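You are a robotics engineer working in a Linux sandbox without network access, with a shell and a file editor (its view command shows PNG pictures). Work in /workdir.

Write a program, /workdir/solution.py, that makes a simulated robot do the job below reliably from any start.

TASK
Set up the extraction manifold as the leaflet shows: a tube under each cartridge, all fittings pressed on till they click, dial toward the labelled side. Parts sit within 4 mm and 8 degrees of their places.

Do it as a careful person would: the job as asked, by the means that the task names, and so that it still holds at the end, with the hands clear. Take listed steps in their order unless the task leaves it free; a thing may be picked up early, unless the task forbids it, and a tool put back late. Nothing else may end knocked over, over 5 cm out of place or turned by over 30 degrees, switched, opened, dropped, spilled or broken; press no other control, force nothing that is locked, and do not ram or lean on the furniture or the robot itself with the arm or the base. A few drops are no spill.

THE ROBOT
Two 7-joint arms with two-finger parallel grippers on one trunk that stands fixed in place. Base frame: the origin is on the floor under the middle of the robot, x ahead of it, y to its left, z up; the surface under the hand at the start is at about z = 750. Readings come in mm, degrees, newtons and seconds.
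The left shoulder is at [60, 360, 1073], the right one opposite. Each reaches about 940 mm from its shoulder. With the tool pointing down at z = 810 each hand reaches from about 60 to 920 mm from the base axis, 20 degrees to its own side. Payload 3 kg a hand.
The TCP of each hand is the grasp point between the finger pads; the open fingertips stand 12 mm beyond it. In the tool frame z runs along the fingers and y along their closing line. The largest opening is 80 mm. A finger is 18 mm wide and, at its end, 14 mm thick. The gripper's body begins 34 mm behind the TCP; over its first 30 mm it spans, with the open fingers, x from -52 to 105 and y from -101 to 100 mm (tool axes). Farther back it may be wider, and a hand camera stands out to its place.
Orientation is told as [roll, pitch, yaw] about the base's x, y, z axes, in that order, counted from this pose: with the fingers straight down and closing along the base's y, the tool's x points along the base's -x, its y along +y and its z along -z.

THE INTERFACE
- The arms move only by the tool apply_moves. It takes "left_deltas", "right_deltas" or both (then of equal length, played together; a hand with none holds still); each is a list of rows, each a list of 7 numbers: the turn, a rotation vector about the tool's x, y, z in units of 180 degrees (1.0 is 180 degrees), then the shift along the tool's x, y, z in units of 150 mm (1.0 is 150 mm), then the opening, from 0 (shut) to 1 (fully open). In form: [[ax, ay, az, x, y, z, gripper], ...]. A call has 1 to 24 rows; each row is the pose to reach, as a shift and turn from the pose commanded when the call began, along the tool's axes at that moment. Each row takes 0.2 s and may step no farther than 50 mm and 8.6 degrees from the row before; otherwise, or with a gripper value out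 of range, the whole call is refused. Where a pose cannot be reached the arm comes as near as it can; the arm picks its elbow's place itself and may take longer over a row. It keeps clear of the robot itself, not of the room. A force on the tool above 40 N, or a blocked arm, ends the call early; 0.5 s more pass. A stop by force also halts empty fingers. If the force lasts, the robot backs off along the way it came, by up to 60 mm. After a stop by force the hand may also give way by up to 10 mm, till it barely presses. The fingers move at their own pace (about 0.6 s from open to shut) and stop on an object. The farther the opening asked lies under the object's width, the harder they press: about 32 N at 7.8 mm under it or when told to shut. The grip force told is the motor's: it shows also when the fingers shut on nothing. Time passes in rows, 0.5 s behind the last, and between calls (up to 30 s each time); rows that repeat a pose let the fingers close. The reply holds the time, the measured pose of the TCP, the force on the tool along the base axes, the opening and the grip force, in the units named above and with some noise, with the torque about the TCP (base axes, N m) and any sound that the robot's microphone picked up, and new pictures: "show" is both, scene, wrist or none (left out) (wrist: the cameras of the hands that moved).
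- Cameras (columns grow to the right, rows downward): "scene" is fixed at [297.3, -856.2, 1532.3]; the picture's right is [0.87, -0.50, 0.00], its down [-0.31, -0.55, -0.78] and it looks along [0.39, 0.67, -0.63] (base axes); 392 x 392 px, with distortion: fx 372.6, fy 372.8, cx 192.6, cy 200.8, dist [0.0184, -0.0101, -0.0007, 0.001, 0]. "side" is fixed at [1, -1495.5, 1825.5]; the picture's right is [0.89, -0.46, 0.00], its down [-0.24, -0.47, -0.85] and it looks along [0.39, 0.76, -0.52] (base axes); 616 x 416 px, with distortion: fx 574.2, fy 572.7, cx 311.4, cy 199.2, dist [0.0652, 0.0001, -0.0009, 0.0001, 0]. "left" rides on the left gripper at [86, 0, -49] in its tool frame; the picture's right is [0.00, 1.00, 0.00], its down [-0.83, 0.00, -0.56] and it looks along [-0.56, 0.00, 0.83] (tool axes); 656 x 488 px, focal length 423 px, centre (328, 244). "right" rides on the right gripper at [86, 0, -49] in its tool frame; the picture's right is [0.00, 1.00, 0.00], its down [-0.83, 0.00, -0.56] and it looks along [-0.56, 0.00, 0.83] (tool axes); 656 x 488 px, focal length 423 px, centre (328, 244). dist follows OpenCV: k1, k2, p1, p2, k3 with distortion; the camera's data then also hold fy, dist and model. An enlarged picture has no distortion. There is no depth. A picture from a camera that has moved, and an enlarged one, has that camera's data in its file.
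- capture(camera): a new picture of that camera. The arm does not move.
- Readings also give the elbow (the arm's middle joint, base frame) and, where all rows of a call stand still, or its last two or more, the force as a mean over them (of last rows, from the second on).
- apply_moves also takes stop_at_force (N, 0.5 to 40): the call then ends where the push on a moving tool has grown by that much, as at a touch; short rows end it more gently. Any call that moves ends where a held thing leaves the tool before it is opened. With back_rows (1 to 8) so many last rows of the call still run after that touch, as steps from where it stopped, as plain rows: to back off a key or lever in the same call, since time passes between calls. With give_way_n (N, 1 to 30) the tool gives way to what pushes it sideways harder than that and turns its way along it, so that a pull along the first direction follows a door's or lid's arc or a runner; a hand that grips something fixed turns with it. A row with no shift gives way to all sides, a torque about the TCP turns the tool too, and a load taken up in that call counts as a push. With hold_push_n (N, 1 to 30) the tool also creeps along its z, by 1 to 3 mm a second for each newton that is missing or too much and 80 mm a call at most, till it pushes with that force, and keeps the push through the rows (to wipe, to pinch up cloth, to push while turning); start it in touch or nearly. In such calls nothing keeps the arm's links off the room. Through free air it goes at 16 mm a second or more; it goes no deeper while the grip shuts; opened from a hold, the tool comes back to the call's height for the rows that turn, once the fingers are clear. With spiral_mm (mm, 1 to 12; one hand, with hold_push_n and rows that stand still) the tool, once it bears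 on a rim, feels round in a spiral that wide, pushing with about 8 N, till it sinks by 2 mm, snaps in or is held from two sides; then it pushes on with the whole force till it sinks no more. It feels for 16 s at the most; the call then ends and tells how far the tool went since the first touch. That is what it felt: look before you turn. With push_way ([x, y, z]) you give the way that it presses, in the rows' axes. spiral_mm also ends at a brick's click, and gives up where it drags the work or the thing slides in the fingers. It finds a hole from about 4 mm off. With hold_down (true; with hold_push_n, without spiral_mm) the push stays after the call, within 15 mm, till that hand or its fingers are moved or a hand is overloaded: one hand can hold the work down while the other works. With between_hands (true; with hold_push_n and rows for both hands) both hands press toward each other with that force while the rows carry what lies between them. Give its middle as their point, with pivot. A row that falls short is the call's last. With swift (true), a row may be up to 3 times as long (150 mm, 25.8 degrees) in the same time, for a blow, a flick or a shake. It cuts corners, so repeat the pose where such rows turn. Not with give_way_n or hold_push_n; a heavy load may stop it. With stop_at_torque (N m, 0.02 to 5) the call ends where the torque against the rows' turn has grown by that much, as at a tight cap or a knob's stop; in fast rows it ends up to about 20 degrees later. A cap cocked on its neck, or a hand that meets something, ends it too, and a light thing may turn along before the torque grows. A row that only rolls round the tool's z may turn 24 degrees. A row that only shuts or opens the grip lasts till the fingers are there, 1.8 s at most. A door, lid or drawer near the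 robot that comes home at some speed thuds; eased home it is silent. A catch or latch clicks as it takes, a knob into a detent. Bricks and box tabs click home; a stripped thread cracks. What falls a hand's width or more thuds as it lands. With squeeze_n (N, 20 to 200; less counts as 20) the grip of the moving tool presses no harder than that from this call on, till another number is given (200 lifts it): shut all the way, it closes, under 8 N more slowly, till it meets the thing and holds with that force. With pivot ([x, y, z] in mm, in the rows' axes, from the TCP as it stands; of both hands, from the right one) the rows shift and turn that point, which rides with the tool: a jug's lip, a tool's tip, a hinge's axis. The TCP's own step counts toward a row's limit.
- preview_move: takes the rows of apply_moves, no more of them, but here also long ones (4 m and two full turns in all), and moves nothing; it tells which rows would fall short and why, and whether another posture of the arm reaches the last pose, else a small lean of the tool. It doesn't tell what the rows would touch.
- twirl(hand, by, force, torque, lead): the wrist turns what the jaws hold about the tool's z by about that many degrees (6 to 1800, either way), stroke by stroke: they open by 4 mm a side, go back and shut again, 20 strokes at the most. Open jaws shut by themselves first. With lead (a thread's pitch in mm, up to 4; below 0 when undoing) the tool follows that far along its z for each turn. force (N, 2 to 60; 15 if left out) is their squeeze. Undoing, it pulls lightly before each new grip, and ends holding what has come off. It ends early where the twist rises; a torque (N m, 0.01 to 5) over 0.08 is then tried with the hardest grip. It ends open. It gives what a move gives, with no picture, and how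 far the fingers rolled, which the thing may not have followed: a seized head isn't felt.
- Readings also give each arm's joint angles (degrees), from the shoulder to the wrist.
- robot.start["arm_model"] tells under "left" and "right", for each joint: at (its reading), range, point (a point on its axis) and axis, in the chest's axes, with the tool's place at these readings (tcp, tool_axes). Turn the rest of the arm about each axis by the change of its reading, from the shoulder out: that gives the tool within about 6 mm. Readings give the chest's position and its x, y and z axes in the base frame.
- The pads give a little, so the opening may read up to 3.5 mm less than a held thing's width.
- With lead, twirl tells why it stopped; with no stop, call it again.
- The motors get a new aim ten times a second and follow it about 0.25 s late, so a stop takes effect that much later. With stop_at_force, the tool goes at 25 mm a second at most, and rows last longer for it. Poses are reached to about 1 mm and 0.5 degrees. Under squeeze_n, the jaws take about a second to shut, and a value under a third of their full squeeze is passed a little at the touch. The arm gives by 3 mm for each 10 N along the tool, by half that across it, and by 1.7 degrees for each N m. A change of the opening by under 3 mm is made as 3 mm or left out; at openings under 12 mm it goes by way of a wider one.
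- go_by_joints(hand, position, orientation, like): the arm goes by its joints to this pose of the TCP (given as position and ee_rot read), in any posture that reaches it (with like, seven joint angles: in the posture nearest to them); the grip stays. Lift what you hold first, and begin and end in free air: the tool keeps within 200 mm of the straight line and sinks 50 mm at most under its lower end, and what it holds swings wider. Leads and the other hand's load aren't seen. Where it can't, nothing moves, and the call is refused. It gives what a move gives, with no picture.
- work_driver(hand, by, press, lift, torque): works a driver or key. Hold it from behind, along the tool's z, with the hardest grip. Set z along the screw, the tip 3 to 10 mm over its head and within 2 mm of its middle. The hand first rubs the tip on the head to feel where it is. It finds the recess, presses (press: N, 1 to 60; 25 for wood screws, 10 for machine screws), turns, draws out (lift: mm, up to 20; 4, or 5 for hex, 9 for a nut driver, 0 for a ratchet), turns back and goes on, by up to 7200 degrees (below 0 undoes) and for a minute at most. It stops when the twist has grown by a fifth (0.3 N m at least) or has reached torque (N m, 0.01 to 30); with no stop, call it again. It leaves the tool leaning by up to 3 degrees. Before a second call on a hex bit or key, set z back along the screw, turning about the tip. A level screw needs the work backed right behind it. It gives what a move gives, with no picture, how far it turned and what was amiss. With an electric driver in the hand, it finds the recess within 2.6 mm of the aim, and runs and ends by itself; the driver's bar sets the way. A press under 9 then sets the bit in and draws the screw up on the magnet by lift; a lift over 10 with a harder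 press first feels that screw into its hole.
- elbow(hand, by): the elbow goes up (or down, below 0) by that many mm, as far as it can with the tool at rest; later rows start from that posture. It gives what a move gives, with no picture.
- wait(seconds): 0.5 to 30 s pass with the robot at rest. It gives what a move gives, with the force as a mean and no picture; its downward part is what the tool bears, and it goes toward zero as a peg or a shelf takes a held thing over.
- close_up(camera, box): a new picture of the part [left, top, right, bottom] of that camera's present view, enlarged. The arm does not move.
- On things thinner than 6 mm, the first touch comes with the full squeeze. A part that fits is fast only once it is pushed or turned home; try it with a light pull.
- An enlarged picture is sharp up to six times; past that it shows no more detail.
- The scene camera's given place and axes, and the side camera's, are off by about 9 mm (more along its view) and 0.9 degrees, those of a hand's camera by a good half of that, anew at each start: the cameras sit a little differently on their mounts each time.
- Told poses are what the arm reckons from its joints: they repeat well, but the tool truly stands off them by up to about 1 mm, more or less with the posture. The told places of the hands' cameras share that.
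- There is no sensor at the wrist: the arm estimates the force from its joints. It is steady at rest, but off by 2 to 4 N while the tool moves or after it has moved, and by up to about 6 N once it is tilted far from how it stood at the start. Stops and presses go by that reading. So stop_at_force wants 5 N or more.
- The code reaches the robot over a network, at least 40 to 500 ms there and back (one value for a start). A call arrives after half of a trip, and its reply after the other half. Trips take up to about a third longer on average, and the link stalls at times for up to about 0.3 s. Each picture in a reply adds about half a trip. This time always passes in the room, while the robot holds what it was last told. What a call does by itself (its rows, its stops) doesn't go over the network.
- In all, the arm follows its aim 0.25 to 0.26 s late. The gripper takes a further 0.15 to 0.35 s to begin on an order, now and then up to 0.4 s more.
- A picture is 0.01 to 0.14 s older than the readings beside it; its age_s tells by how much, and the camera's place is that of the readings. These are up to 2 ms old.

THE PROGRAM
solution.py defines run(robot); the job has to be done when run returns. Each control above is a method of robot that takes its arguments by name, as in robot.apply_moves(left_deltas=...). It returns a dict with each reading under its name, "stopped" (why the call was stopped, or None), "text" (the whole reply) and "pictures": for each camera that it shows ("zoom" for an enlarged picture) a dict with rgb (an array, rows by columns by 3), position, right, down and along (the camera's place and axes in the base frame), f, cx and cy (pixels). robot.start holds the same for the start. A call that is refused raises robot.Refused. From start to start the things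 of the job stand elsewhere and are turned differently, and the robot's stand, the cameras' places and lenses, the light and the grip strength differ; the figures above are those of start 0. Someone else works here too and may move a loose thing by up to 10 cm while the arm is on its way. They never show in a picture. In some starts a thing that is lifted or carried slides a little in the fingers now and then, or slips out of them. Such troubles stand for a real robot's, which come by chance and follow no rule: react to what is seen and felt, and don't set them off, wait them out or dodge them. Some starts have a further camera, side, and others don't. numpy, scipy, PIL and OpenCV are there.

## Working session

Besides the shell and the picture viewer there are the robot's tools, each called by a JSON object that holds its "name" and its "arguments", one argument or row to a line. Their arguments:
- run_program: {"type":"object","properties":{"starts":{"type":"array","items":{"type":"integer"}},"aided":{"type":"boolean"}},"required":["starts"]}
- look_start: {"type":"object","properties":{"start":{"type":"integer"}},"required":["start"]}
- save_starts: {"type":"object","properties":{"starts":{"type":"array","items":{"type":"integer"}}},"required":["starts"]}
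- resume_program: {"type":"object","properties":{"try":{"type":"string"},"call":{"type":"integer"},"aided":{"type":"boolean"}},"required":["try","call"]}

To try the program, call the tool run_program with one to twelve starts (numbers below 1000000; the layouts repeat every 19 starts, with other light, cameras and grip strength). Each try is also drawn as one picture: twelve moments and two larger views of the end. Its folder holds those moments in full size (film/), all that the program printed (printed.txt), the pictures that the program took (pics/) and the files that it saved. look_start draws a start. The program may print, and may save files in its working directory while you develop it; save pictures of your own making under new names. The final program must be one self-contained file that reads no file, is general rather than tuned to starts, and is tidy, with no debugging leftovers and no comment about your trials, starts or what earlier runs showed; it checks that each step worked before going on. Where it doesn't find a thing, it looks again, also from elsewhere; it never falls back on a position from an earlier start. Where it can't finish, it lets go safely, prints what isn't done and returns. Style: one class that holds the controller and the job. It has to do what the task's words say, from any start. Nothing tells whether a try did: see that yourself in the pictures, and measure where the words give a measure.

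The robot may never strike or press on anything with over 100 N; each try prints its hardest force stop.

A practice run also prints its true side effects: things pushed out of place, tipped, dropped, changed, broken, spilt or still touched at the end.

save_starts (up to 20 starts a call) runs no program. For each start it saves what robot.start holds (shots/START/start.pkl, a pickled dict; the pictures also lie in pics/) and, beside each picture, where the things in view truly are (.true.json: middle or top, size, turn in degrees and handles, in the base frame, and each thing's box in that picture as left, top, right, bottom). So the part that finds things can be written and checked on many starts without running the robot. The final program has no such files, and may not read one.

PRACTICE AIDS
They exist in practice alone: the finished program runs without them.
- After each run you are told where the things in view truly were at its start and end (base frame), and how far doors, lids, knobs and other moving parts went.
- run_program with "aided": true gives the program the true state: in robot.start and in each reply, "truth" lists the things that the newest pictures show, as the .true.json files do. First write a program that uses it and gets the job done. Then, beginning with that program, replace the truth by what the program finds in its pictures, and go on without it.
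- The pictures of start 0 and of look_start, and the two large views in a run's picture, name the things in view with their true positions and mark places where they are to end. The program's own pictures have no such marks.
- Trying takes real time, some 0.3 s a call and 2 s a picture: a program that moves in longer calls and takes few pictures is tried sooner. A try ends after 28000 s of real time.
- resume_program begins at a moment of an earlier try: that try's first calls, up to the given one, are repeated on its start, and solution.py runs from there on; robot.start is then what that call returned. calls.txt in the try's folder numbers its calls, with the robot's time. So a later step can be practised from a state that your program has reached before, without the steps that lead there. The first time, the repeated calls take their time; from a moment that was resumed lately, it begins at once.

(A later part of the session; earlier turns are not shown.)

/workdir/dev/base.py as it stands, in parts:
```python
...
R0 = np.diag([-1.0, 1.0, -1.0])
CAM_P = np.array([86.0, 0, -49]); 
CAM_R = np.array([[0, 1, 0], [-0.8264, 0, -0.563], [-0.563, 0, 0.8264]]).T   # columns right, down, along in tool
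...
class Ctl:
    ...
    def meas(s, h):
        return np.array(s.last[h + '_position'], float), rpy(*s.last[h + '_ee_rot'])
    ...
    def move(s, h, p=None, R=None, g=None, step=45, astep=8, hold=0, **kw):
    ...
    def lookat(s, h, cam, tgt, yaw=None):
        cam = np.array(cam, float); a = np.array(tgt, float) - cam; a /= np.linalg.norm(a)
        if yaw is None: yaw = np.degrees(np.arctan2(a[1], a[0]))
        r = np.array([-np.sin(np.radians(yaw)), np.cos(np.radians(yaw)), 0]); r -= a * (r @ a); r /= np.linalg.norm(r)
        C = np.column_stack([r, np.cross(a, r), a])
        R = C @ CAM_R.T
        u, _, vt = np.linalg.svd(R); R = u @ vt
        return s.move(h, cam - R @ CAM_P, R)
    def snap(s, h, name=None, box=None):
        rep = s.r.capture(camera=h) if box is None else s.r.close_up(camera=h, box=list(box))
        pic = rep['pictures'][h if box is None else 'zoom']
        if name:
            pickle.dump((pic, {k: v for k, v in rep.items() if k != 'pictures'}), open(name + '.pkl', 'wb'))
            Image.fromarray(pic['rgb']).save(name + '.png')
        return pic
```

View /workdir/v.png

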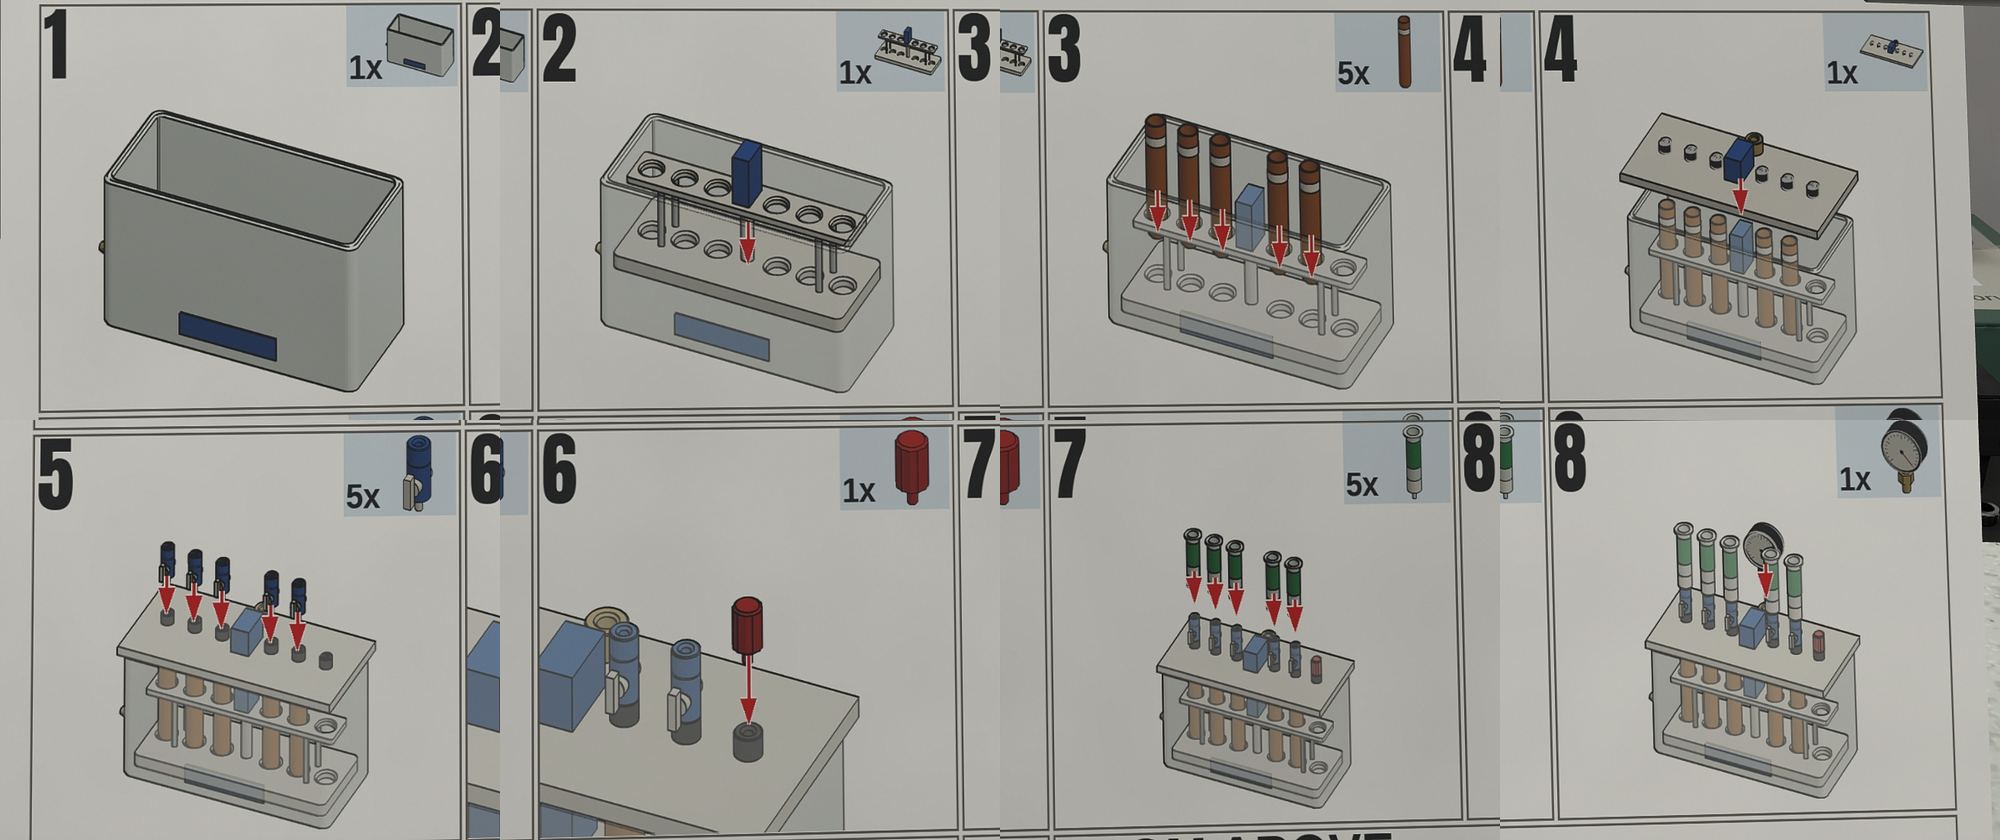

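View /workdir/v2.png

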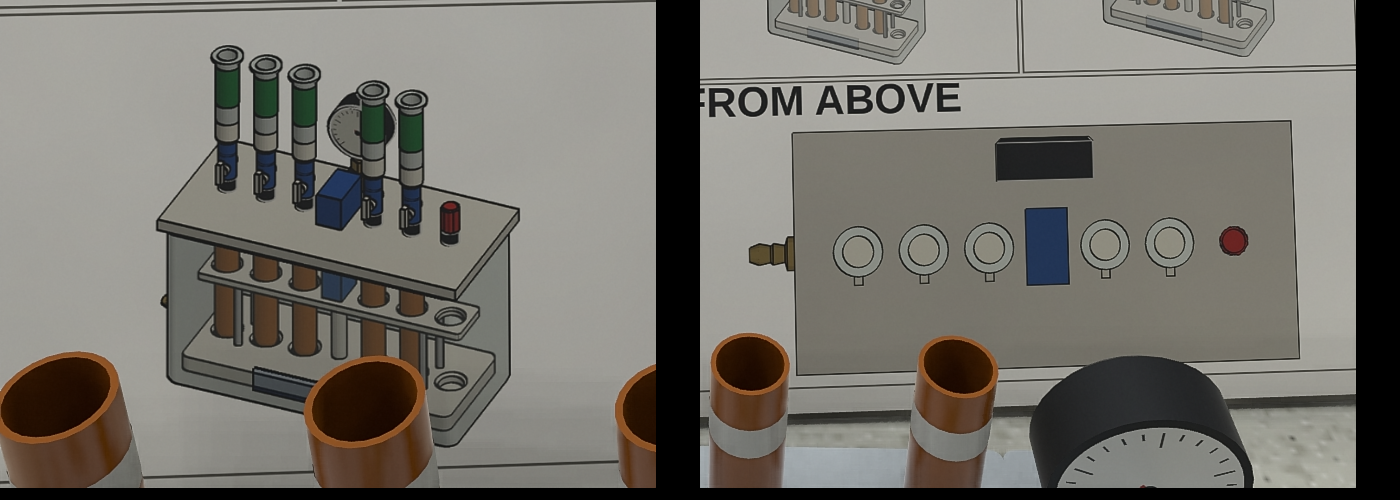

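```bash
cd /workdir; python3 - <<'E'
import pickle,numpy as np
for s in range(19):
    st=pickle.load(open(f'shots/{s}/start.pkl','rb'))
    print(s,[(c,p['rgb'].shape[:2],p['f'],p['cx'],p['cy'],p.get('dist') is not None, p['rgb'].reshape(-1,3).mean(0).round().tolist()) for c,p in st['pictures'].items() if c in('left','right')])
E
cat > dev/e2.py <<'E'
def run(robot):
    c = Ctl(robot)
    # left: rack, stopcocks, gauge
    k = 0
    def shot(h, cam, tgt, yaw=None):
        nonlocal k
        c.lookat(h, cam, tgt, yaw); c.move(h, hold=1)
        c.snap(h, f'{h[0]}{k:02d}'); print(k, h, c.last[h+'_position'], c.last[h+'_ee_rot'], c.last[h+'_joint angles']); k += 1
    shot('left', [400, 90, 1100], [490, 90, 750], 0)
    shot('left', [500, 90, 1020], [530, 90, 750], 0)
    shot('left', [340, 90, 950], [540, 90, 790], 0)
    shot('left', [480, 260, 1000], [480, 90, 750], -90)
    shot('left', [480, -60, 1000], [480, 90, 750], 90)
    shot('left', [330, 30, 890], [385, 25, 755], 0)
    shot('left', [330, 143, 890], [379, 120, 755], 0)
    shot('left', [379, 220, 890], [379, 120, 755], -90)
    shot('left', [400, 290, 900], [470, 270, 755], 0)
    shot('left', [470, -16, 930], [596, -16, 830], 0)
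    c.move('left', [400, 350, 1100], R0)
    shot('right', [420, -300, 1150], [530, -350, 750], 0)
    shot('right', [400, -205, 1020], [566, -205, 820], 0)
    shot('right', [540, -205, 1100], [566, -205, 820], 0)
    shot('right', [566, -400, 1050], [566, -205, 820], 90)
    shot('right', [500, -530, 1050], [525, -530, 780], 0)
    shot('right', [300, -526, 950], [467, -526, 800], 0)
    shot('right', [470, -526, 1000], [582, -530, 770], 0)
    shot('right', [525, -720, 960], [525, -530, 780], 90)
    shot('right', [525, -350, 1000], [525, -530, 780], -90)
E
cat dev/base.py dev/e2.py > solution.py
```

```text
0 [('right', (488, 656), 422.9, 328.0, 244.0, False, [131.0, 133.0, 127.0]), ('left', (488, 656), 422.9, 328.0, 244.0, False, [153.0, 154.0, 149.0])]
1 [('right', (488, 656), 422.9, 328.0, 244.0, False, [137.0, 136.0, 123.0]), ('left', (488, 656), 422.9, 328.0, 244.0, False, [141.0, 140.0, 127.0])]
2 [('right', (488, 656), 422.9, 328.0, 244.0, False, [161.0, 164.0, 156.0]), ('left', (488, 656), 422.9, 328.0, 244.0, False, [168.0, 162.0, 147.0])]
3 [('right', (488, 656), 422.9, 328.0, 244.0, False, [144.0, 146.0, 137.0]), ('left', (488, 656), 422.9, 328.0, 244.0, False, [143.0, 139.0, 130.0])]
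4 [('right', (488, 656), 422.9, 328.0, 244.0, False, [151.0, 133.0, 115.0]), ('left', (488, 656), 422.9, 328.0, 244.0, False, [146.0, 139.0, 126.0])]
5 [('right', (488, 656), 422.9, 328.0, 244.0, False, [152.0, 153.0, 151.0]), ('left', (488, 656), 422.9, 328.0, 244.0, False, [177.0, 176.0, 174.0])]
6 [('right', (488, 656), 422.9, 328.0, 244.0, False, [165.0, 167.0, 158.0]), ('left', (488, 656), 422.9, 328.0, 244.0, False, [154.0, 153.0, 144.0])]
7 [('right', (488, 656), 422.9, 328.0, 244.0, False, [153.0, 156.0, 144.0]), ('left', (488, 656), 422.9, 328.0, 244.0, False, [137.0, 136.0, 127.0])]
8 [('right', (488, 656), 422.9, 328.0, 244.0, False, [182.0, 181.0, 175.0]), ('left', (488, 656), 422.9, 328.0, 244.0, False, [146.0, 143.0, 136.0])]
9 [('right', (488, 656), 422.9, 328.0, 244.0, False, [144.0, 138.0, 123.0]), ('left', (488, 656), 422.9, 328.0, 244.0, False, [148.0, 140.0, 124.0])]
10 [('right', (488, 656), 422.9, 328.0, 244.0, False, [142.0, 137.0, 126.0]), ('left', (488, 656), 422.9, 328.0, 244.0, False, [135.0, 134.0, 127.0])]
11 [('right', (488, 656), 422.9, 328.0, 244.0, False, [127.0, 130.0, 120.0]), ('left', (488, 656), 422.9, 328.0, 244.0, False, [128.0, 127.0, 118.0])]
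12 [('right', (488, 656), 422.9, 328.0, 244.0, False, [141.0, 145.0, 141.0]), ('left', (488, 656), 422.9, 328.0, 244.0, False, [165.0, 164.0, 158.0])]
13 [('right', (488, 656), 422.9, 328.0, 244.0, False, [169.0, 170.0, 157.0]), ('left', (488, 656), 422.9, 328.0, 244.0, False, [144.0, 144.0, 133.0])]
14 [('right', (488, 656), 422.9, 328.0, 244.0, False, [142.0, 134.0, 121.0]), ('left', (488, 656), 422.9, 328.0, 244.0, False, [140.0, 140.0, 134.0])]
15 [('right', (488, 656), 422.9, 328.0, 244.0, False, [156.0, 156.0, 146.0]), ('left', (488, 656), 422.9, 328.0, 244.0, False, [145.0, 139.0, 128.0])]
16 [('right', (488, 656), 422.9, 328.0, 244.0, False, [152.0, 148.0, 129.0]), ('left', (488, 656), 422.9, 328.0, 244.0, False, [138.0, 130.0, 113.0])]
17 [('right', (488, 656), 422.9, 328.0, 244.0, False, [179.0, 177.0, 169.0]), ('left', (488, 656), 422.9, 328.0, 244.0, False, [154.0, 148.0, 140.0])]
18 [('right', (488, 656), 422.9, 328.0, 244.0, False, [140.0, 142.0, 131.0]), ('left', (488, 656), 422.9, 328.0, 244.0, False, [86.0, 91.0, 87.0])]
```

{"name": "run_program", "arguments": {
  "starts": [4],
  "aided": true
}}

```text
start 4: the program ran to its end; ended at 90 s after 58 calls; force stops 0; side effects: none; picture: runs/004_start4/film.png
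truly, at the start (base frame, mm): glass manifold tank middle [566.0, -205.0, 811.0], turned -90.0 degrees; white tube carrier middle [467.0, -526.0, 805.0], turned -93.0 degrees; white manifold lid middle [582.0, -532.0, 775.0], turned -93.0 degrees; amber test tube middle [596.0, 194.0, 804.0], turned -90.0 degrees; amber test tube middle [596.0, 152.0, 804.0], turned -90.0 degrees; amber test tube middle [596.0, 110.0, 804.0], turned -90.0 degrees; amber test tube middle [596.0, 68.0, 804.0], turned -90.0 degrees; amber test tube middle [596.0, 26.0, 804.0], turned -90.0 degrees; blue stopcock middle [385.0, 25.0, 755.0], turned 14.0 degrees; green sorbent cartridge middle [369.0, 78.0, 759.0], turned 30.0 degrees; blue stopcock middle [379.0, 143.0, 755.0], turned -44.0 degrees; green sorbent cartridge middle [443.0, 236.0, 759.0], turned -153.0 degrees; blue stopcock middle [418.0, -73.0, 755.0], turned 18.0 degrees; green sorbent cartridge middle [530.0, 110.0, 792.0], turned -90.0 degrees; blue stopcock middle [481.0, -91.0, 755.0], turned 164.0 degrees; green sorbent cartridge middle [530.0, 68.0, 792.0], turned -90.0 degrees
truly, at the end (base frame, mm): glass manifold tank middle [566.0, -205.0, 811.0], turned -90.0 degrees; white tube carrier middle [467.0, -526.0, 805.0], turned -93.0 degrees; white manifold lid middle [582.0, -532.0, 775.0], turned -93.0 degrees; amber test tube middle [596.0, 194.0, 804.0], turned -90.0 degrees; amber test tube middle [596.0, 152.0, 804.0], turned -90.0 degrees; amber test tube middle [596.0, 110.0, 804.0], turned -90.0 degrees; amber test tube middle [596.0, 68.0, 804.0], turned -90.0 degrees; amber test tube middle [596.0, 26.0, 804.0], turned -90.0 degrees; blue stopcock middle [385.0, 25.0, 755.0], turned 14.0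 degrees; green sorbent cartridge middle [369.0, 78.0, 759.0], turned 30.0 degrees; blue stopcock middle [379.0, 143.0, 755.0], turned -44.0 degrees; green sorbent cartridge middle [443.0, 236.0, 759.0], turned -153.0 degrees; blue stopcock middle [418.0, -73.0, 755.0], turned 18.0 degrees; green sorbent cartridge middle [530.0, 110.0, 792.0], turned -90.0 degrees; blue stopcock middle [481.0, -91.0, 755.0], turned 164.0 degrees; green sorbent cartridge middle [530.0, 68.0, 792.0], turned -90.0 degrees
0 left [463.9, 90.0, 1024.8] [-0.1, 19.6, 0.2] [21.6, 2.1, 8.5, 120.9, 9.9, 74.3, 26.2]
1 left [553.0, 90.3, 936.2] [0.1, 27.9, 0.0] [19.1, 26.1, 6.6, 100.8, 8.9, 78.8, 22.0]
2 left [436.5, 90.3, 928.5] [0.2, -17.2, 0.1] [25.6, -4.0, 9.7, 151.6, -27.7, 20.4, 60.5]
3 left [479.6, 173.6, 950.9] [0.1, 0.0, -90.0] [30.8, -4.6, -6.8, 143.7, -0.9, 40.7, -65.4]
4 left [480.0, 23.0, 946.0] [0.0, 3.3, 90.3] [-35.0, 27.1, 74.9, 128.3, -33.2, 47.0, -208.6]
5 left [459.5, 24.4, 913.2] [0.9, 5.8, 65.8] [-40.9, 89.9, 95.0, 126.4, -83.4, 89.3, -208.5]
6 left [364.9, 62.4, 915.7] [-5.5, 7.8, 61.7] [-55.4, 83.8, 94.7, 148.5, -84.5, 77.7, -204.5]
7 left [362.7, 59.9, 917.6] [-5.1, 6.7, 56.5] [-52.5, 98.2, 96.8, 147.5, -89.9, 92.2, -208.6]
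8 left [199.6, -8.0, 926.5] [2.2, 13.8, 144.1] [-34.4, 75.3, 100.1, 157.1, -89.0, 77.6, -90.8]
9 left [287.8, 294.5, 940.4] [9.2, -12.0, 144.2] [-110.2, 70.9, 113.9, 167.9, -49.8, 83.9, -158.7]
10 right [485.1, -311.0, 1076.1] [-7.1, 18.6, -4.0] [-1.9, -8.8, 9.5, 125.2, -2.0, 83.1, 10.6]
11 right [489.5, -205.5, 979.0] [0.2, -5.4, -0.1] [4.1, -10.5, 16.3, 146.5, 2.0, 38.4, 18.9]
12 right [590.8, -205.0, 1015.1] [0.2, 28.7, 0.2] [2.3, 21.7, 13.3, 95.7, 2.8, 90.9, 15.2]
13 right [565.4, -309.5, 1010.3] [0.0, -6.1, 89.9] [-8.4, -2.7, 12.5, 131.5, 8.6, 51.1, -91.2]
14 right [551.4, -529.7, 965.8] [0.1, 28.9, 0.2] [-15.3, 18.5, -0.9, 107.4, -7.5, 82.1, -13.5]
15 right [394.5, -526.0, 923.1] [0.0, -13.6, -0.2] [-16.5, -18.2, -11.4, 167.9, 8.9, 18.0, -35.7]
16 right [548.2, -526.9, 939.0] [-1.0, 8.2, -0.5] [-16.2, 8.6, -1.8, 127.2, -3.9, 51.8, -15.0]
17 right [524.9, -625.7, 930.5] [0.1, -12.4, 89.9] [-33.5, 12.1, 1.1, 124.0, 13.1, 51.4, -131.1]
18 right [525.0, -440.1, 958.8] [-0.1, -5.0, -89.9] [-19.7, -3.7, 11.1, 141.4, -6.4, 41.8, 86.0]
```

```bash
cd /workdir; cat > mont.py <<'E'
import sys
from PIL import Image
def mont(files,out='v.png',cols=3,scale=1.0,rot=False):
    ims=[Image.open(f).convert('RGB') for f in files]
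    w,h=int(ims[0].width*scale),int(ims[0].height*scale)
    W=Image.new('RGB',(w*min(cols,len(ims)),h*((len(ims)+cols-1)//cols)))
    for i,im in enumerate(ims):
        if rot: im=im.rotate(180)
        W.paste(im.resize((w,h),Image.LANCZOS),((i%cols)*w,(i//cols)*h))
    W.save(out)
if __name__=='__main__':
    a=sys.argv[1:]
    mont(a[3:],a[0],int(a[1]),abs(float(a[2])),float(a[2])<0)
E
R=runs/004_start4; python3 mont.py v.png 3 -1 $R/l00.png $R/l01.png $R/l02.png $R/l03.png $R/l04.png $R/r10.png; python3 mont.py v2.png 3 -1 $R/r11.png $R/r12.png $R/r14.png $R/r15.png $R/r16.png $R/r17.png
```

```text
(no output)
```

View /workdir/v.png

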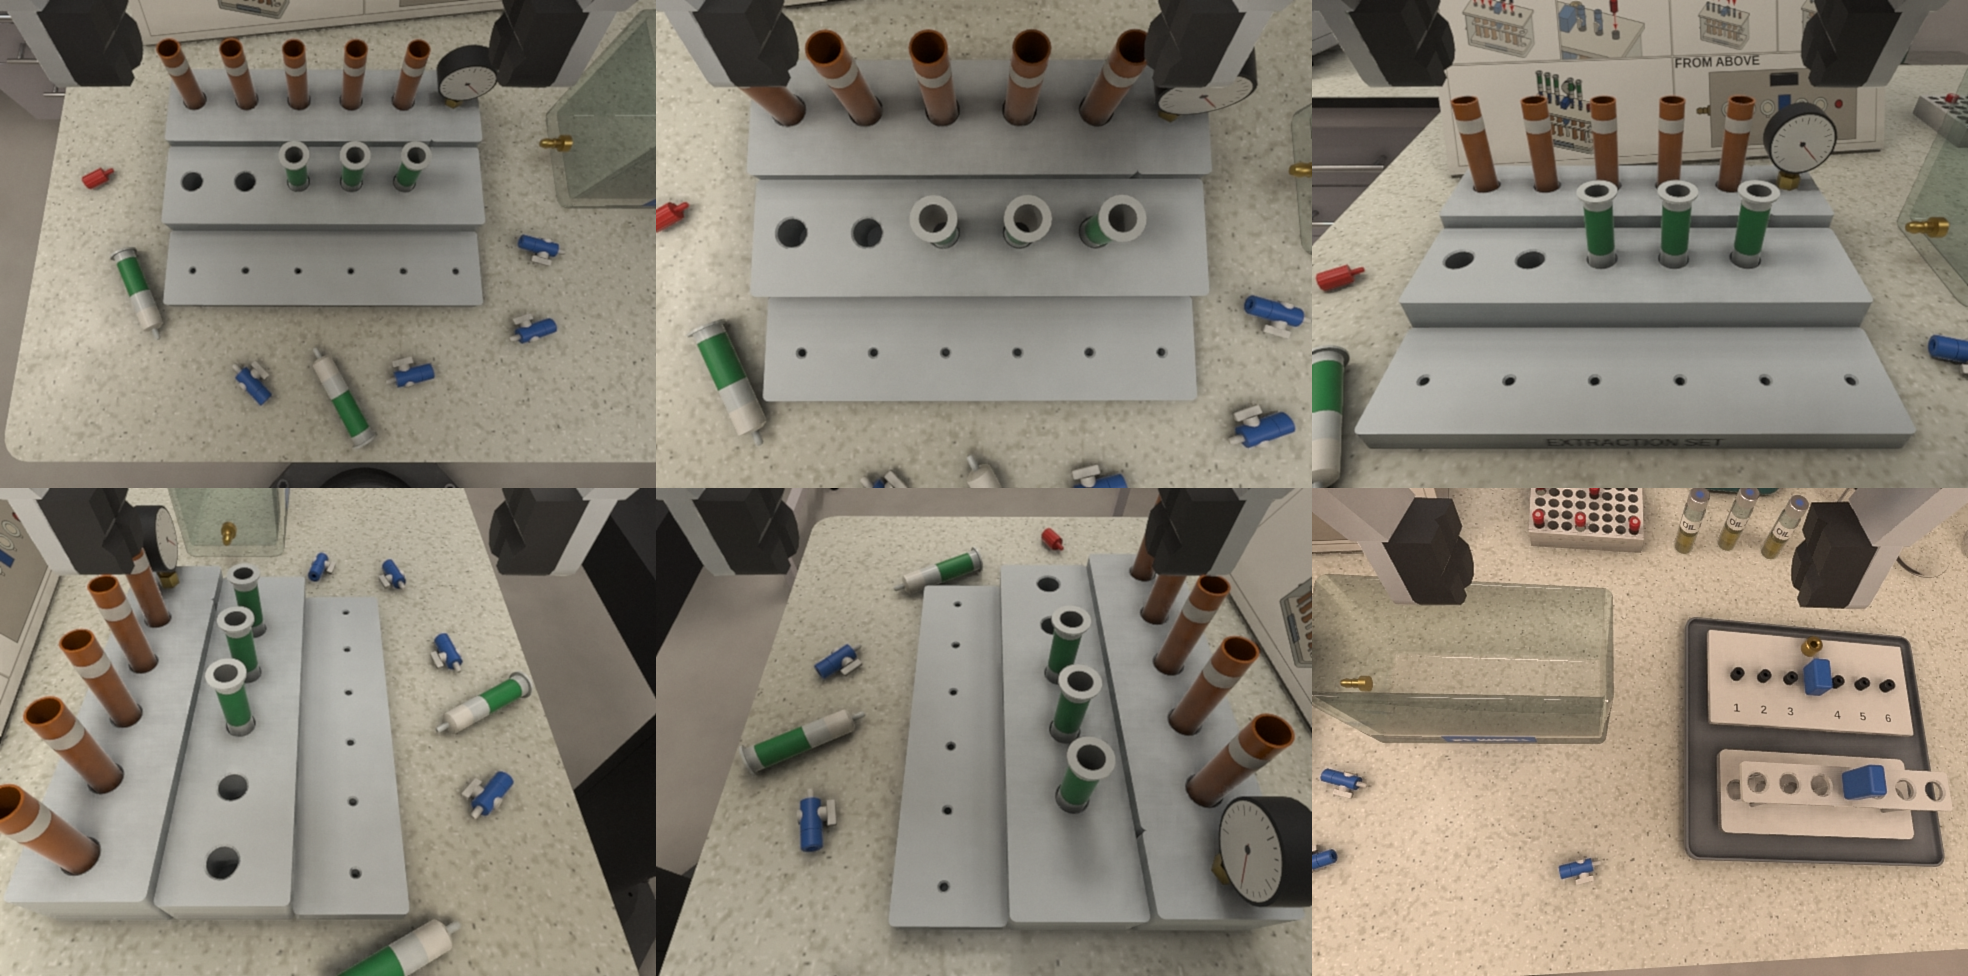

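View /workdir/v2.png

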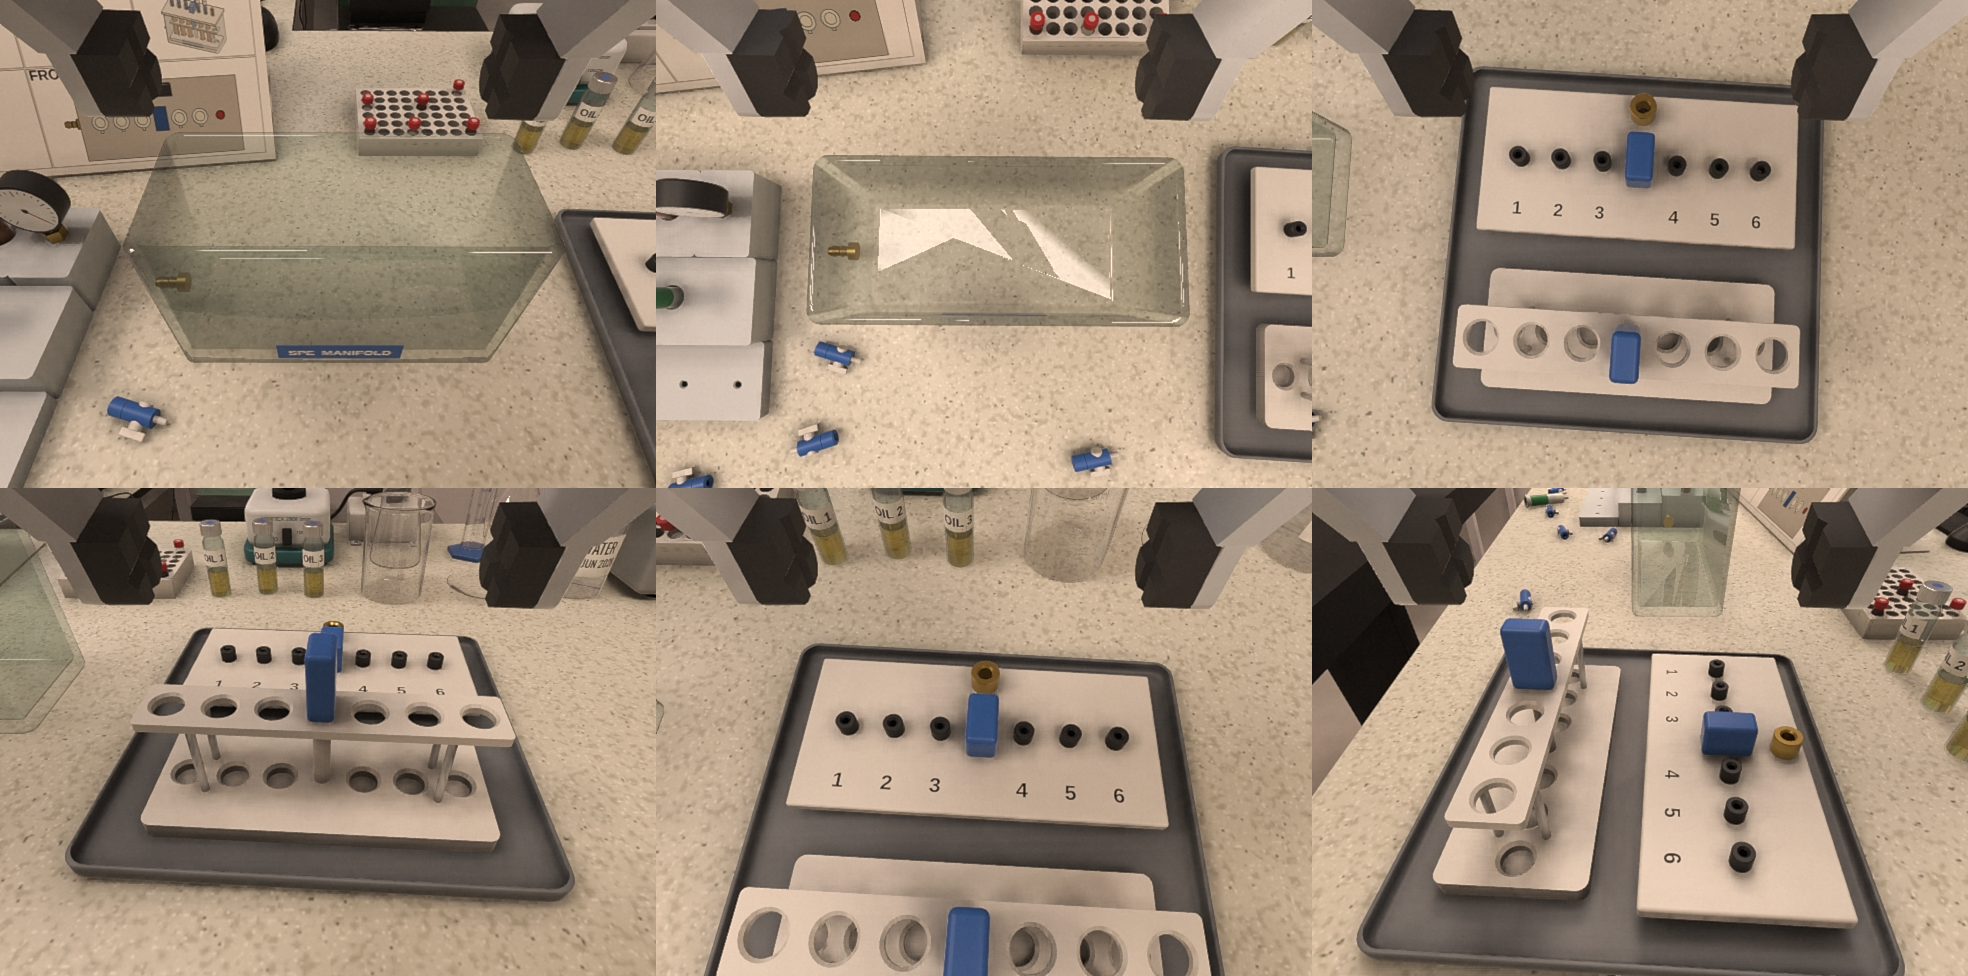

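```bash
cd /workdir; cat > dev/vis.py <<'E'
import numpy as np, cv2, pickle, itertools
from scipy.spatial.transform import Rotation as Rot
from scipy.optimize import least_squares
from scipy import ndimage as ndi
from PIL import Image
R0 = np.diag([-1.0, 1.0, -1.0])
def rpy(r, p, y): return Rot.from_euler('xyz', [r, p, y], degrees=True).as_matrix() @ R0
class View:
    def __init__(s, pic, cal=np.zeros(6)):
        s.rgb = pic['rgb']; s.f = pic['f']; s.c = np.array([pic['cx'], pic['cy']], float)
        s.p0 = np.array(pic['position'], float)
        u, _, vt = np.linalg.svd(np.column_stack([pic['right'], pic['down'], pic['along']])); s.R0 = u @ vt
        s.set(cal)
    def set(s, cal):
        s.p = s.p0 + s.R0 @ cal[:3]; s.R = s.R0 @ Rot.from_rotvec(np.radians(cal[3:6])).as_matrix(); return s
    def proj(s, P):
        q = (np.asarray(P, float) - s.p) @ s.R
        return q[..., :2] / q[..., 2:] * s.f + s.c - 0.5
    def ray(s, uv):
        q = (np.asarray(uv, float) + 0.5 - s.c) / s.f
        return np.concatenate([q, np.ones(q.shape[:-1] + (1,))], -1) @ s.R.T
    def at(s, uv, z):
        d = s.ray(uv); return s.p + d * ((z - s.p[2]) / d[..., 2:])
    def ortho(s, x0, y0, nx, ny, res, z):
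        g = np.stack(np.meshgrid(x0 + res * np.arange(nx), y0 + res * np.arange(ny), [z], indexing='ij'), -1)[:, :, 0]
        uv = s.proj(g).astype(np.float32)
        ok = (((g - s.p) @ s.R[:, 2]) > 0) & (uv[..., 0] > 2) & (uv[..., 0] < 653) & (uv[..., 1] > 2) & (uv[..., 1] < 485)
        return cv2.remap(s.rgb, uv[..., 0], uv[..., 1], cv2.INTER_LINEAR), ok, uv
def load(f, cal=np.zeros(6)):
    pic, rep = pickle.load(open(f, 'rb')); v = View(pic, cal); v.rep = rep; return v
def calibrate(views, z=750., freez=False, verbose=True):
    cal = np.zeros(7); cal[6] = z
    for it, (search, res) in enumerate([(22, 1.0), (5, 0.7)]):
        for v in views: v.set(cal)
        mid = np.mean([v.at([328, 200], z) for v in views], 0)
        n = int(700 / res); x0, y0 = mid[0] - 350, mid[1] - 350
        O = []
        for v in views:
            im, ok, uv = v.ortho(x0, y0, n, n, res, cal[6])
            ok &= ~((uv[..., 1] > 360) & (np.abs(uv[..., 0] - 328) > 140))
            g = cv2.cvtColor(im, cv2.COLOR_RGB2GRAY).astype(np.float32)
            g = np.log(g + 5); g = cv2.GaussianBlur(g, (0, 0), 0.9 / res) - cv2.GaussianBlur(g, (0, 0), 3.5 / res)
            O.append((np.clip(g, -0.08, 0.08), ok))
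        h = int(14 / res); M = []
        for a, b in itertools.combinations(range(len(views)), 2):
            ok = cv2.erode((O[a][1] & O[b][1]).astype(np.uint8), np.ones((2 * h + 7,) * 2))
            m = []
            for i in range(h + search, n - h - search - 1, 2 * h):
                for j in range(h + search, n - h - search - 1, 2 * h):
                    if not ok[i, j]: continue
                    t = O[a][0][i - h:i + h + 1, j - h:j + h + 1]
                    if np.mean(np.abs(t) > 0.079) > 0.08: continue
                    c = cv2.matchTemplate(O[b][0][i - h - search:i + h + search + 1, j - h - search:j + h + search + 1], t, cv2.TM_CCOEFF_NORMED)
                    k, l = np.unravel_index(c.argmax(), c.shape)
                    if c[k, l] < 0.55 or min(k, l) == 0 or max(k, l) == 2 * search: continue
                    dk = (c[k + 1, l] - c[k - 1, l]) / (2 * (2 * c[k, l] - c[k + 1, l] - c[k - 1, l]))
                    dl = (c[k, l + 1] - c[k, l - 1]) / (2 * (2 * c[k, l] - c[k, l + 1] - c[k, l - 1]))
                    m.append([*views[a].proj([x0 + i * res, y0 + j * res, cal[6]]), *views[b].proj([x0 + (i + k + dk - search) * res, y0 + (j + l + dl - search) * res, cal[6]])])
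            if len(m) > 4: M.append((a, b, np.array(m)))
        def res_(c):
            for v in views: v.set(c)
            zz = c[6] if freez else z
            return np.concatenate([(views[a].at(m[:, :2], zz) - views[b].at(m[:, 2:], zz))[:, :2].ravel() for a, b, m in M] + [c[:6] / [5, 5, 5, .5, .5, .5] * .5, [(c[6] - z) * .05]])
        sol = least_squares(res_, cal, loss='soft_l1' if it == 0 else 'cauchy', f_scale=0.5); cal = sol.x
        r = res_(cal)
        if verbose:
            print('cal', cal.round(2), 'n', len(r) // 2, 'med', np.median(np.abs(r)).round(3))
            if it == 1:
                for a, b, m in M: print('   ', a, b, len(m), np.median((views[a].at(m[:, :2], cal[6]) - views[b].at(m[:, 2:], cal[6]))[:, :2], 0).round(2), end=';')
                print()
    return cal
E
cat > t1.py <<'E'
import sys; sys.path.insert(0,'dev')
from vis import *
R='runs/004_start4/'
for names in (['l%02d'%i for i in range(5)],['r%02d'%i for i in range(10,19)]):
    for fz in (False,True):
        vs=[load(R+n+'.pkl') for n in names]
        calibrate(vs,freez=fz)
E
time python3 t1.py
```

```text
cal [-2.22e+00 -2.11e+00  5.77e+00  1.40e-01 -1.60e-01  2.20e-01  7.50e+02] n 236 med 0.661
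cal [-2.04e+00 -1.59e+00  3.72e+00  2.00e-01 -1.80e-01  9.00e-02  7.50e+02] n 157 med 0.232
    0 1 18 [-0.27  0.04];    0 2 8 [-0.09 -0.23];    0 3 33 [0.18 0.3 ];    0 4 33 [-0.23  0.26];    1 2 7 [ 0.34 -0.27];    1 3 18 [0.14 0.18];    1 4 18 [-0.02  0.18];    3 4 19 [-0.24  0.05];
cal [-2.3600e+00 -1.4200e+00  2.9700e+00  1.2000e-01 -1.3000e-01  1.9000e-01
  7.5203e+02] n 236 med 1.07
cal [-2.1000e+00 -1.6700e+00  3.8400e+00  2.0000e-01 -1.7000e-01  1.0000e-01
  7.4991e+02] n 159 med 0.24
    0 1 18 [-0.25  0.05];    0 2 8 [-0.15 -0.25];    0 3 31 [0.18 0.32];    0 4 35 [-0.25  0.26];    1 2 6 [ 0.24 -0.25];    1 3 19 [0.04 0.21];    1 4 19 [-0.03  0.15];    3 4 20 [-0.25  0.  ];
cal [-2.52e+00  1.35e+00 -4.69e+00 -2.50e-01 -1.40e-01 -4.30e-01  7.50e+02] n 863 med 0.236
cal [-2.22e+00  1.42e+00 -4.73e+00 -2.50e-01 -1.80e-01 -4.40e-01  7.50e+02] n 789 med 0.185
    0 1 50 [ 0.03 -0.19];    0 2 42 [ 0.34 -0.09];    0 3 43 [ 0.03 -0.06];    0 4 18 [ 0.29 -0.07];    0 5 30 [ 0.32 -0.55];    0 6 17 [ 0.29 -0.39];    0 7 70 [-0.02 -0.16];    0 8 20 [ 0.35 -0.31];    1 2 39 [0.27 0.14];    1 3 35 [0.14 0.13];    1 4 8 [0.38 0.18];    1 5 23 [ 0.36 -0.27];    1 6 13 [ 0.3  -0.08];    1 7 42 [0.24 0.29];    2 3 46 [-0.16 -0.02];    2 4 9 [-0.03  0.06];    2 5 10 [ 0.01 -0.38];    2 7 30 [-0.32  0.11];    3 5 5 [ 0.43 -0.33];    3 7 35 [-0.07  0.01];    4 5 22 [-0.18 -0.16];    4 6 13 [-0.11 -0.12];    4 7 11 [-0.37 -0.28];    4 8 16 [-0.1  0.3];    5 6 40 [0.17 0.17];    5 7 23 [-0.16  0.37];    5 8 24 [0.2  0.48];    6 7 16 [-0.06  0.11];    6 8 21 [-0.12  0.23];    7 8 15 [0.53 0.05];
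cal [-2.5400e+00  1.5500e+00 -4.9500e+00 -2.5000e-01 -1.4000e-01 -4.3000e-01
  7.5031e+02] n 863 med 0.212
cal [-2.2500e+00  1.5900e+00 -4.9600e+00 -2.5000e-01 -1.8000e-01 -4.3000e-01
  7.5029e+02] n 787 med 0.174
    0 1 49 [ 0.14 -0.18];    0 2 42 [ 0.29 -0.07];    0 3 43 [ 0.11 -0.07];    0 4 18 [ 0.23 -0.01];    0 5 30 [ 0.48 -0.52];    0 6 17 [ 0.36 -0.36];    0 7 70 [ 0.03 -0.12];    0 8 20 [ 0.52 -0.32];    1 2 39 [0.12 0.13];    1 3 35 [0.09 0.11];    1 4 7 [0.18 0.2 ];    1 5 23 [ 0.36 -0.24];    1 6 13 [ 0.23 -0.12];    1 7 41 [0.18 0.31];    2 3 46 [-0.06 -0.04];    2 4 9 [-0.05  0.1 ];    2 5 10 [ 0.21 -0.37];    2 7 30 [-0.21  0.09];    3 5 5 [ 0.51 -0.3 ];    3 7 36 [-0.07  0.03];    4 5 22 [ 0.03 -0.21];    4 6 13 [-0.03 -0.13];    4 7 11 [-0.25 -0.27];    4 8 16 [0.08 0.27];    5 6 40 [0.08 0.17];    5 7 23 [-0.26  0.39];    5 8 24 [0.18 0.45];    6 7 16 [-0.04  0.13];    6 8 21 [-0.03  0.21];    7 8 15 [ 0.62 -0.01];
real	0m5.894s
user	0m5.704s
sys	0m0.650s
```

```bash
cd /workdir; cat >> dev/base.py <<'E'
    def zoom(s, h, P, size, name):
        p, R = s.meas(h); q = (np.array(P, float) - (p + R @ CAM_P)) @ (R @ CAM_R)
        u = q[:2] / q[2] * 422.9 + [328, 244]; w = max(55, size / q[2] * 422.9 / 2)
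        u = np.clip(u, [w, w * .744], [656 - w, 488 - w * .744])
        return s.snap(h, name, [float(v) for v in (u[0] - w, u[1] - w * .744, u[0] + w, u[1] + w * .744)])
E
cat > dev/e2.py <<'E'
def run(robot):
    c = Ctl(robot)
    def go(h, cam, tgt, yaw=None):
        c.lookat(h, cam, tgt, yaw); c.move(h, hold=1)
        print(h, c.last[h+'_position'], c.last[h+'_ee_rot'], c.last[h+'_joint angles'])
    r = robot.preview_move(left_deltas=[[0,0,0,-3,0,1,1],[0,0,0,0,0,1,1],[0,0,-.6,0,0,1,1]]); print(r)
    r = robot.preview_move(left_deltas=[[0,0,0,0,0,1,1]]); print(r)
    go('left', [380, 50, 950], [385, 50, 755], 0)
    c.zoom('left', [385, 25, 755], 55, 'a0'); c.zoom('left', [369, 78, 759], 110, 'a1'); c.zoom('left', [379, 143, 755], 55, 'a2')
    go('left', [260, 90, 880], [385, 90, 755], 0)
    c.zoom('left', [385, 25, 755], 55, 'b0'); c.zoom('left', [369, 78, 759], 110, 'b1'); c.zoom('left', [379, 143, 755], 55, 'b2')
    go('left', [520, 270, 950], [530, 270, 755], 0); c.snap('left', 'c')
    c.zoom('left', [540, 275, 755], 55, 'c0')
    go('left', [430, -16, 900], [596, -16, 830], 0)
    c.zoom('left', [596, -16, 820], 110, 'd0');  c.zoom('left', [596, 26, 820], 130, 'd1'); c.zoom('left', [530, 26, 800], 90, 'd2')
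    go('left', [590, -16, 1020], [596, -16, 830], 0)
    c.zoom('left', [596, -16, 820], 70, 'e0')
    c.move('left', [450, 350, 1100], R0)
    go('right', [566, -190, 1000], [596, -16, 830], 90)
    c.zoom('right', [596, -16, 820], 110, 'f0')
    go('right', [566, -380, 1050], [566, -205, 820], 90)
    go('right', [582, -750, 870], [582, -530, 775], 90); c.snap('right', 'g')
    c.zoom('right', [582, -530, 775], 130, 'g0'); c.zoom('right', [582, -635, 765], 130, 'g1'); c.zoom('right', [467, -580, 800], 170, 'g2')
    go('right', [560, -600, 950], [582, -530, 775], 90)
    c.zoom('right', [595, -540, 775], 110, 'h0')
E
cat dev/base.py dev/e2.py > solution.py
```

```text
(no output)
```

{"name": "run_program", "arguments": {
  "starts": [4],
  "aided": false
}}

```text
start 4: the program ran to its end; ended at 50 s after 39 calls; force stops 0; side effects: none; picture: runs/005_start4/film.png
truly, at the start (base frame, mm): glass manifold tank middle [566.0, -205.0, 811.0], turned -90.0 degrees; white tube carrier middle [467.0, -526.0, 805.0], turned -93.0 degrees; white manifold lid middle [582.0, -532.0, 775.0], turned -93.0 degrees; amber test tube middle [596.0, 194.0, 804.0], turned -90.0 degrees; amber test tube middle [596.0, 152.0, 804.0], turned -90.0 degrees; amber test tube middle [596.0, 110.0, 804.0], turned -90.0 degrees; amber test tube middle [596.0, 68.0, 804.0], turned -90.0 degrees; amber test tube middle [596.0, 26.0, 804.0], turned -90.0 degrees; blue stopcock middle [385.0, 25.0, 755.0], turned 14.0 degrees; green sorbent cartridge middle [369.0, 78.0, 759.0], turned 30.0 degrees; blue stopcock middle [379.0, 143.0, 755.0], turned -44.0 degrees; green sorbent cartridge middle [443.0, 236.0, 759.0], turned -153.0 degrees; blue stopcock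 middle [418.0, -73.0, 755.0], turned 18.0 degrees; green sorbent cartridge middle [530.0, 110.0, 792.0], turned -90.0 degrees; blue stopcock middle [481.0, -91.0, 755.0], turned 164.0 degrees; green sorbent cartridge middle [530.0, 68.0, 792.0], turned -90.0 degrees
truly, at the end (base frame, mm): glass manifold tank middle [566.0, -205.0, 811.0], turned -90.0 degrees; white tube carrier middle [467.0, -526.0, 805.0], turned -93.0 degrees; white manifold lid middle [582.0, -532.0, 775.0], turned -93.0 degrees; amber test tube middle [596.0, 194.0, 804.0], turned -90.0 degrees; amber test tube middle [596.0, 152.0, 804.0], turned -90.0 degrees; amber test tube middle [596.0, 110.0, 804.0], turned -90.0 degrees; amber test tube middle [596.0, 68.0, 804.0], turned -90.0 degrees; amber test tube middle [596.0, 26.0, 804.0], turned -90.0 degrees; blue stopcock middle [385.0, 25.0, 755.0], turned 14.0 degrees; green sorbent cartridge middle [369.0, 78.0, 759.0], turned 30.0 degrees; blue stopcock middle [379.0, 143.0, 755.0], turned -44.0 degrees; green sorbent cartridge middle [443.0, 236.0, 759.0], turned -153.0 degrees; blue stopcock middle [418.0, -73.0, 755.0], turned 18.0 degrees; green sorbent cartridge middle [530.0, 110.0, 792.0], turned -90.0 degrees; blue stopcock middle [481.0, -91.0, 755.0], turned 164.0 degrees; green sorbent cartridge middle [530.0, 68.0, 792.0], turned -90.0 degrees
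{'stopped': None, 'text': 'left hand would fall short: row 1, 2 (row 1: the arm is stretched; short by 211.0 mm and 0.0 degrees; another posture of the arm reaches the last pose)', 'left hand would fall short': 'row 1, 2 (row 1: the arm is stretched; short by 211.0 mm and 0.0 degrees; another posture of the arm reaches the last pose)', 'pictures': {}}
{'stopped': None, 'text': 'every row is in reach', 'every row is in reach': '', 'pictures': {}}
left [425.4, 49.8, 862.8] [-0.1, 32.8, 0.0] [22.9, 22.4, 11.5, 120.8, 15.1, 65.7, 25.0]
left [353.4, 89.5, 848.0] [0.1, -10.7, -0.1] [34.7, 2.5, 4.3, 159.1, -35.0, 12.2, 72.8]
left [567.4, 270.2, 863.2] [-0.3, 31.4, -0.3] [12.9, 28.8, -4.8, 108.3, 6.9, 74.3, 4.0]
left [528.7, -16.2, 905.6] [0.1, -32.8, -0.2] [62.2, 19.2, -24.8, 127.8, -55.2, 15.5, 91.6]
left [635.7, -15.9, 932.1] [0.0, 32.5, -0.1] [25.2, 59.1, 6.8, 45.7, 10.1, 103.8, 30.0]
right [576.5, -96.7, 968.9] [-5.2, -11.6, 86.0] [13.2, 8.8, 12.9, 126.9, 9.7, 34.6, -67.3]
right [565.4, -291.9, 1005.4] [-0.2, -2.9, 89.9] [2.8, -2.1, 4.1, 131.5, 3.9, 50.1, -85.5]
right [582.3, -650.8, 874.3] [0.1, -32.3, 90.0] [-28.2, 34.2, -9.4, 99.2, 32.3, 71.5, -144.2]
right [570.5, -526.5, 884.1] [-6.5, 12.2, 86.1] [9.0, 14.3, -25.6, 136.2, -11.5, 22.3, -91.9]
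```

```bash
cd /workdir; R=runs/005_start4; python3 mont.py v.png 3 -1 $R/a0.png $R/b0.png $R/a2.png $R/a1.png $R/c0.png $R/b2.png; python3 mont.py v2.png 3 -1 $R/d0.png $R/e0.png $R/f0.png $R/g0.png $R/g1.png $R/g2.png
```

```text
(no output)
```

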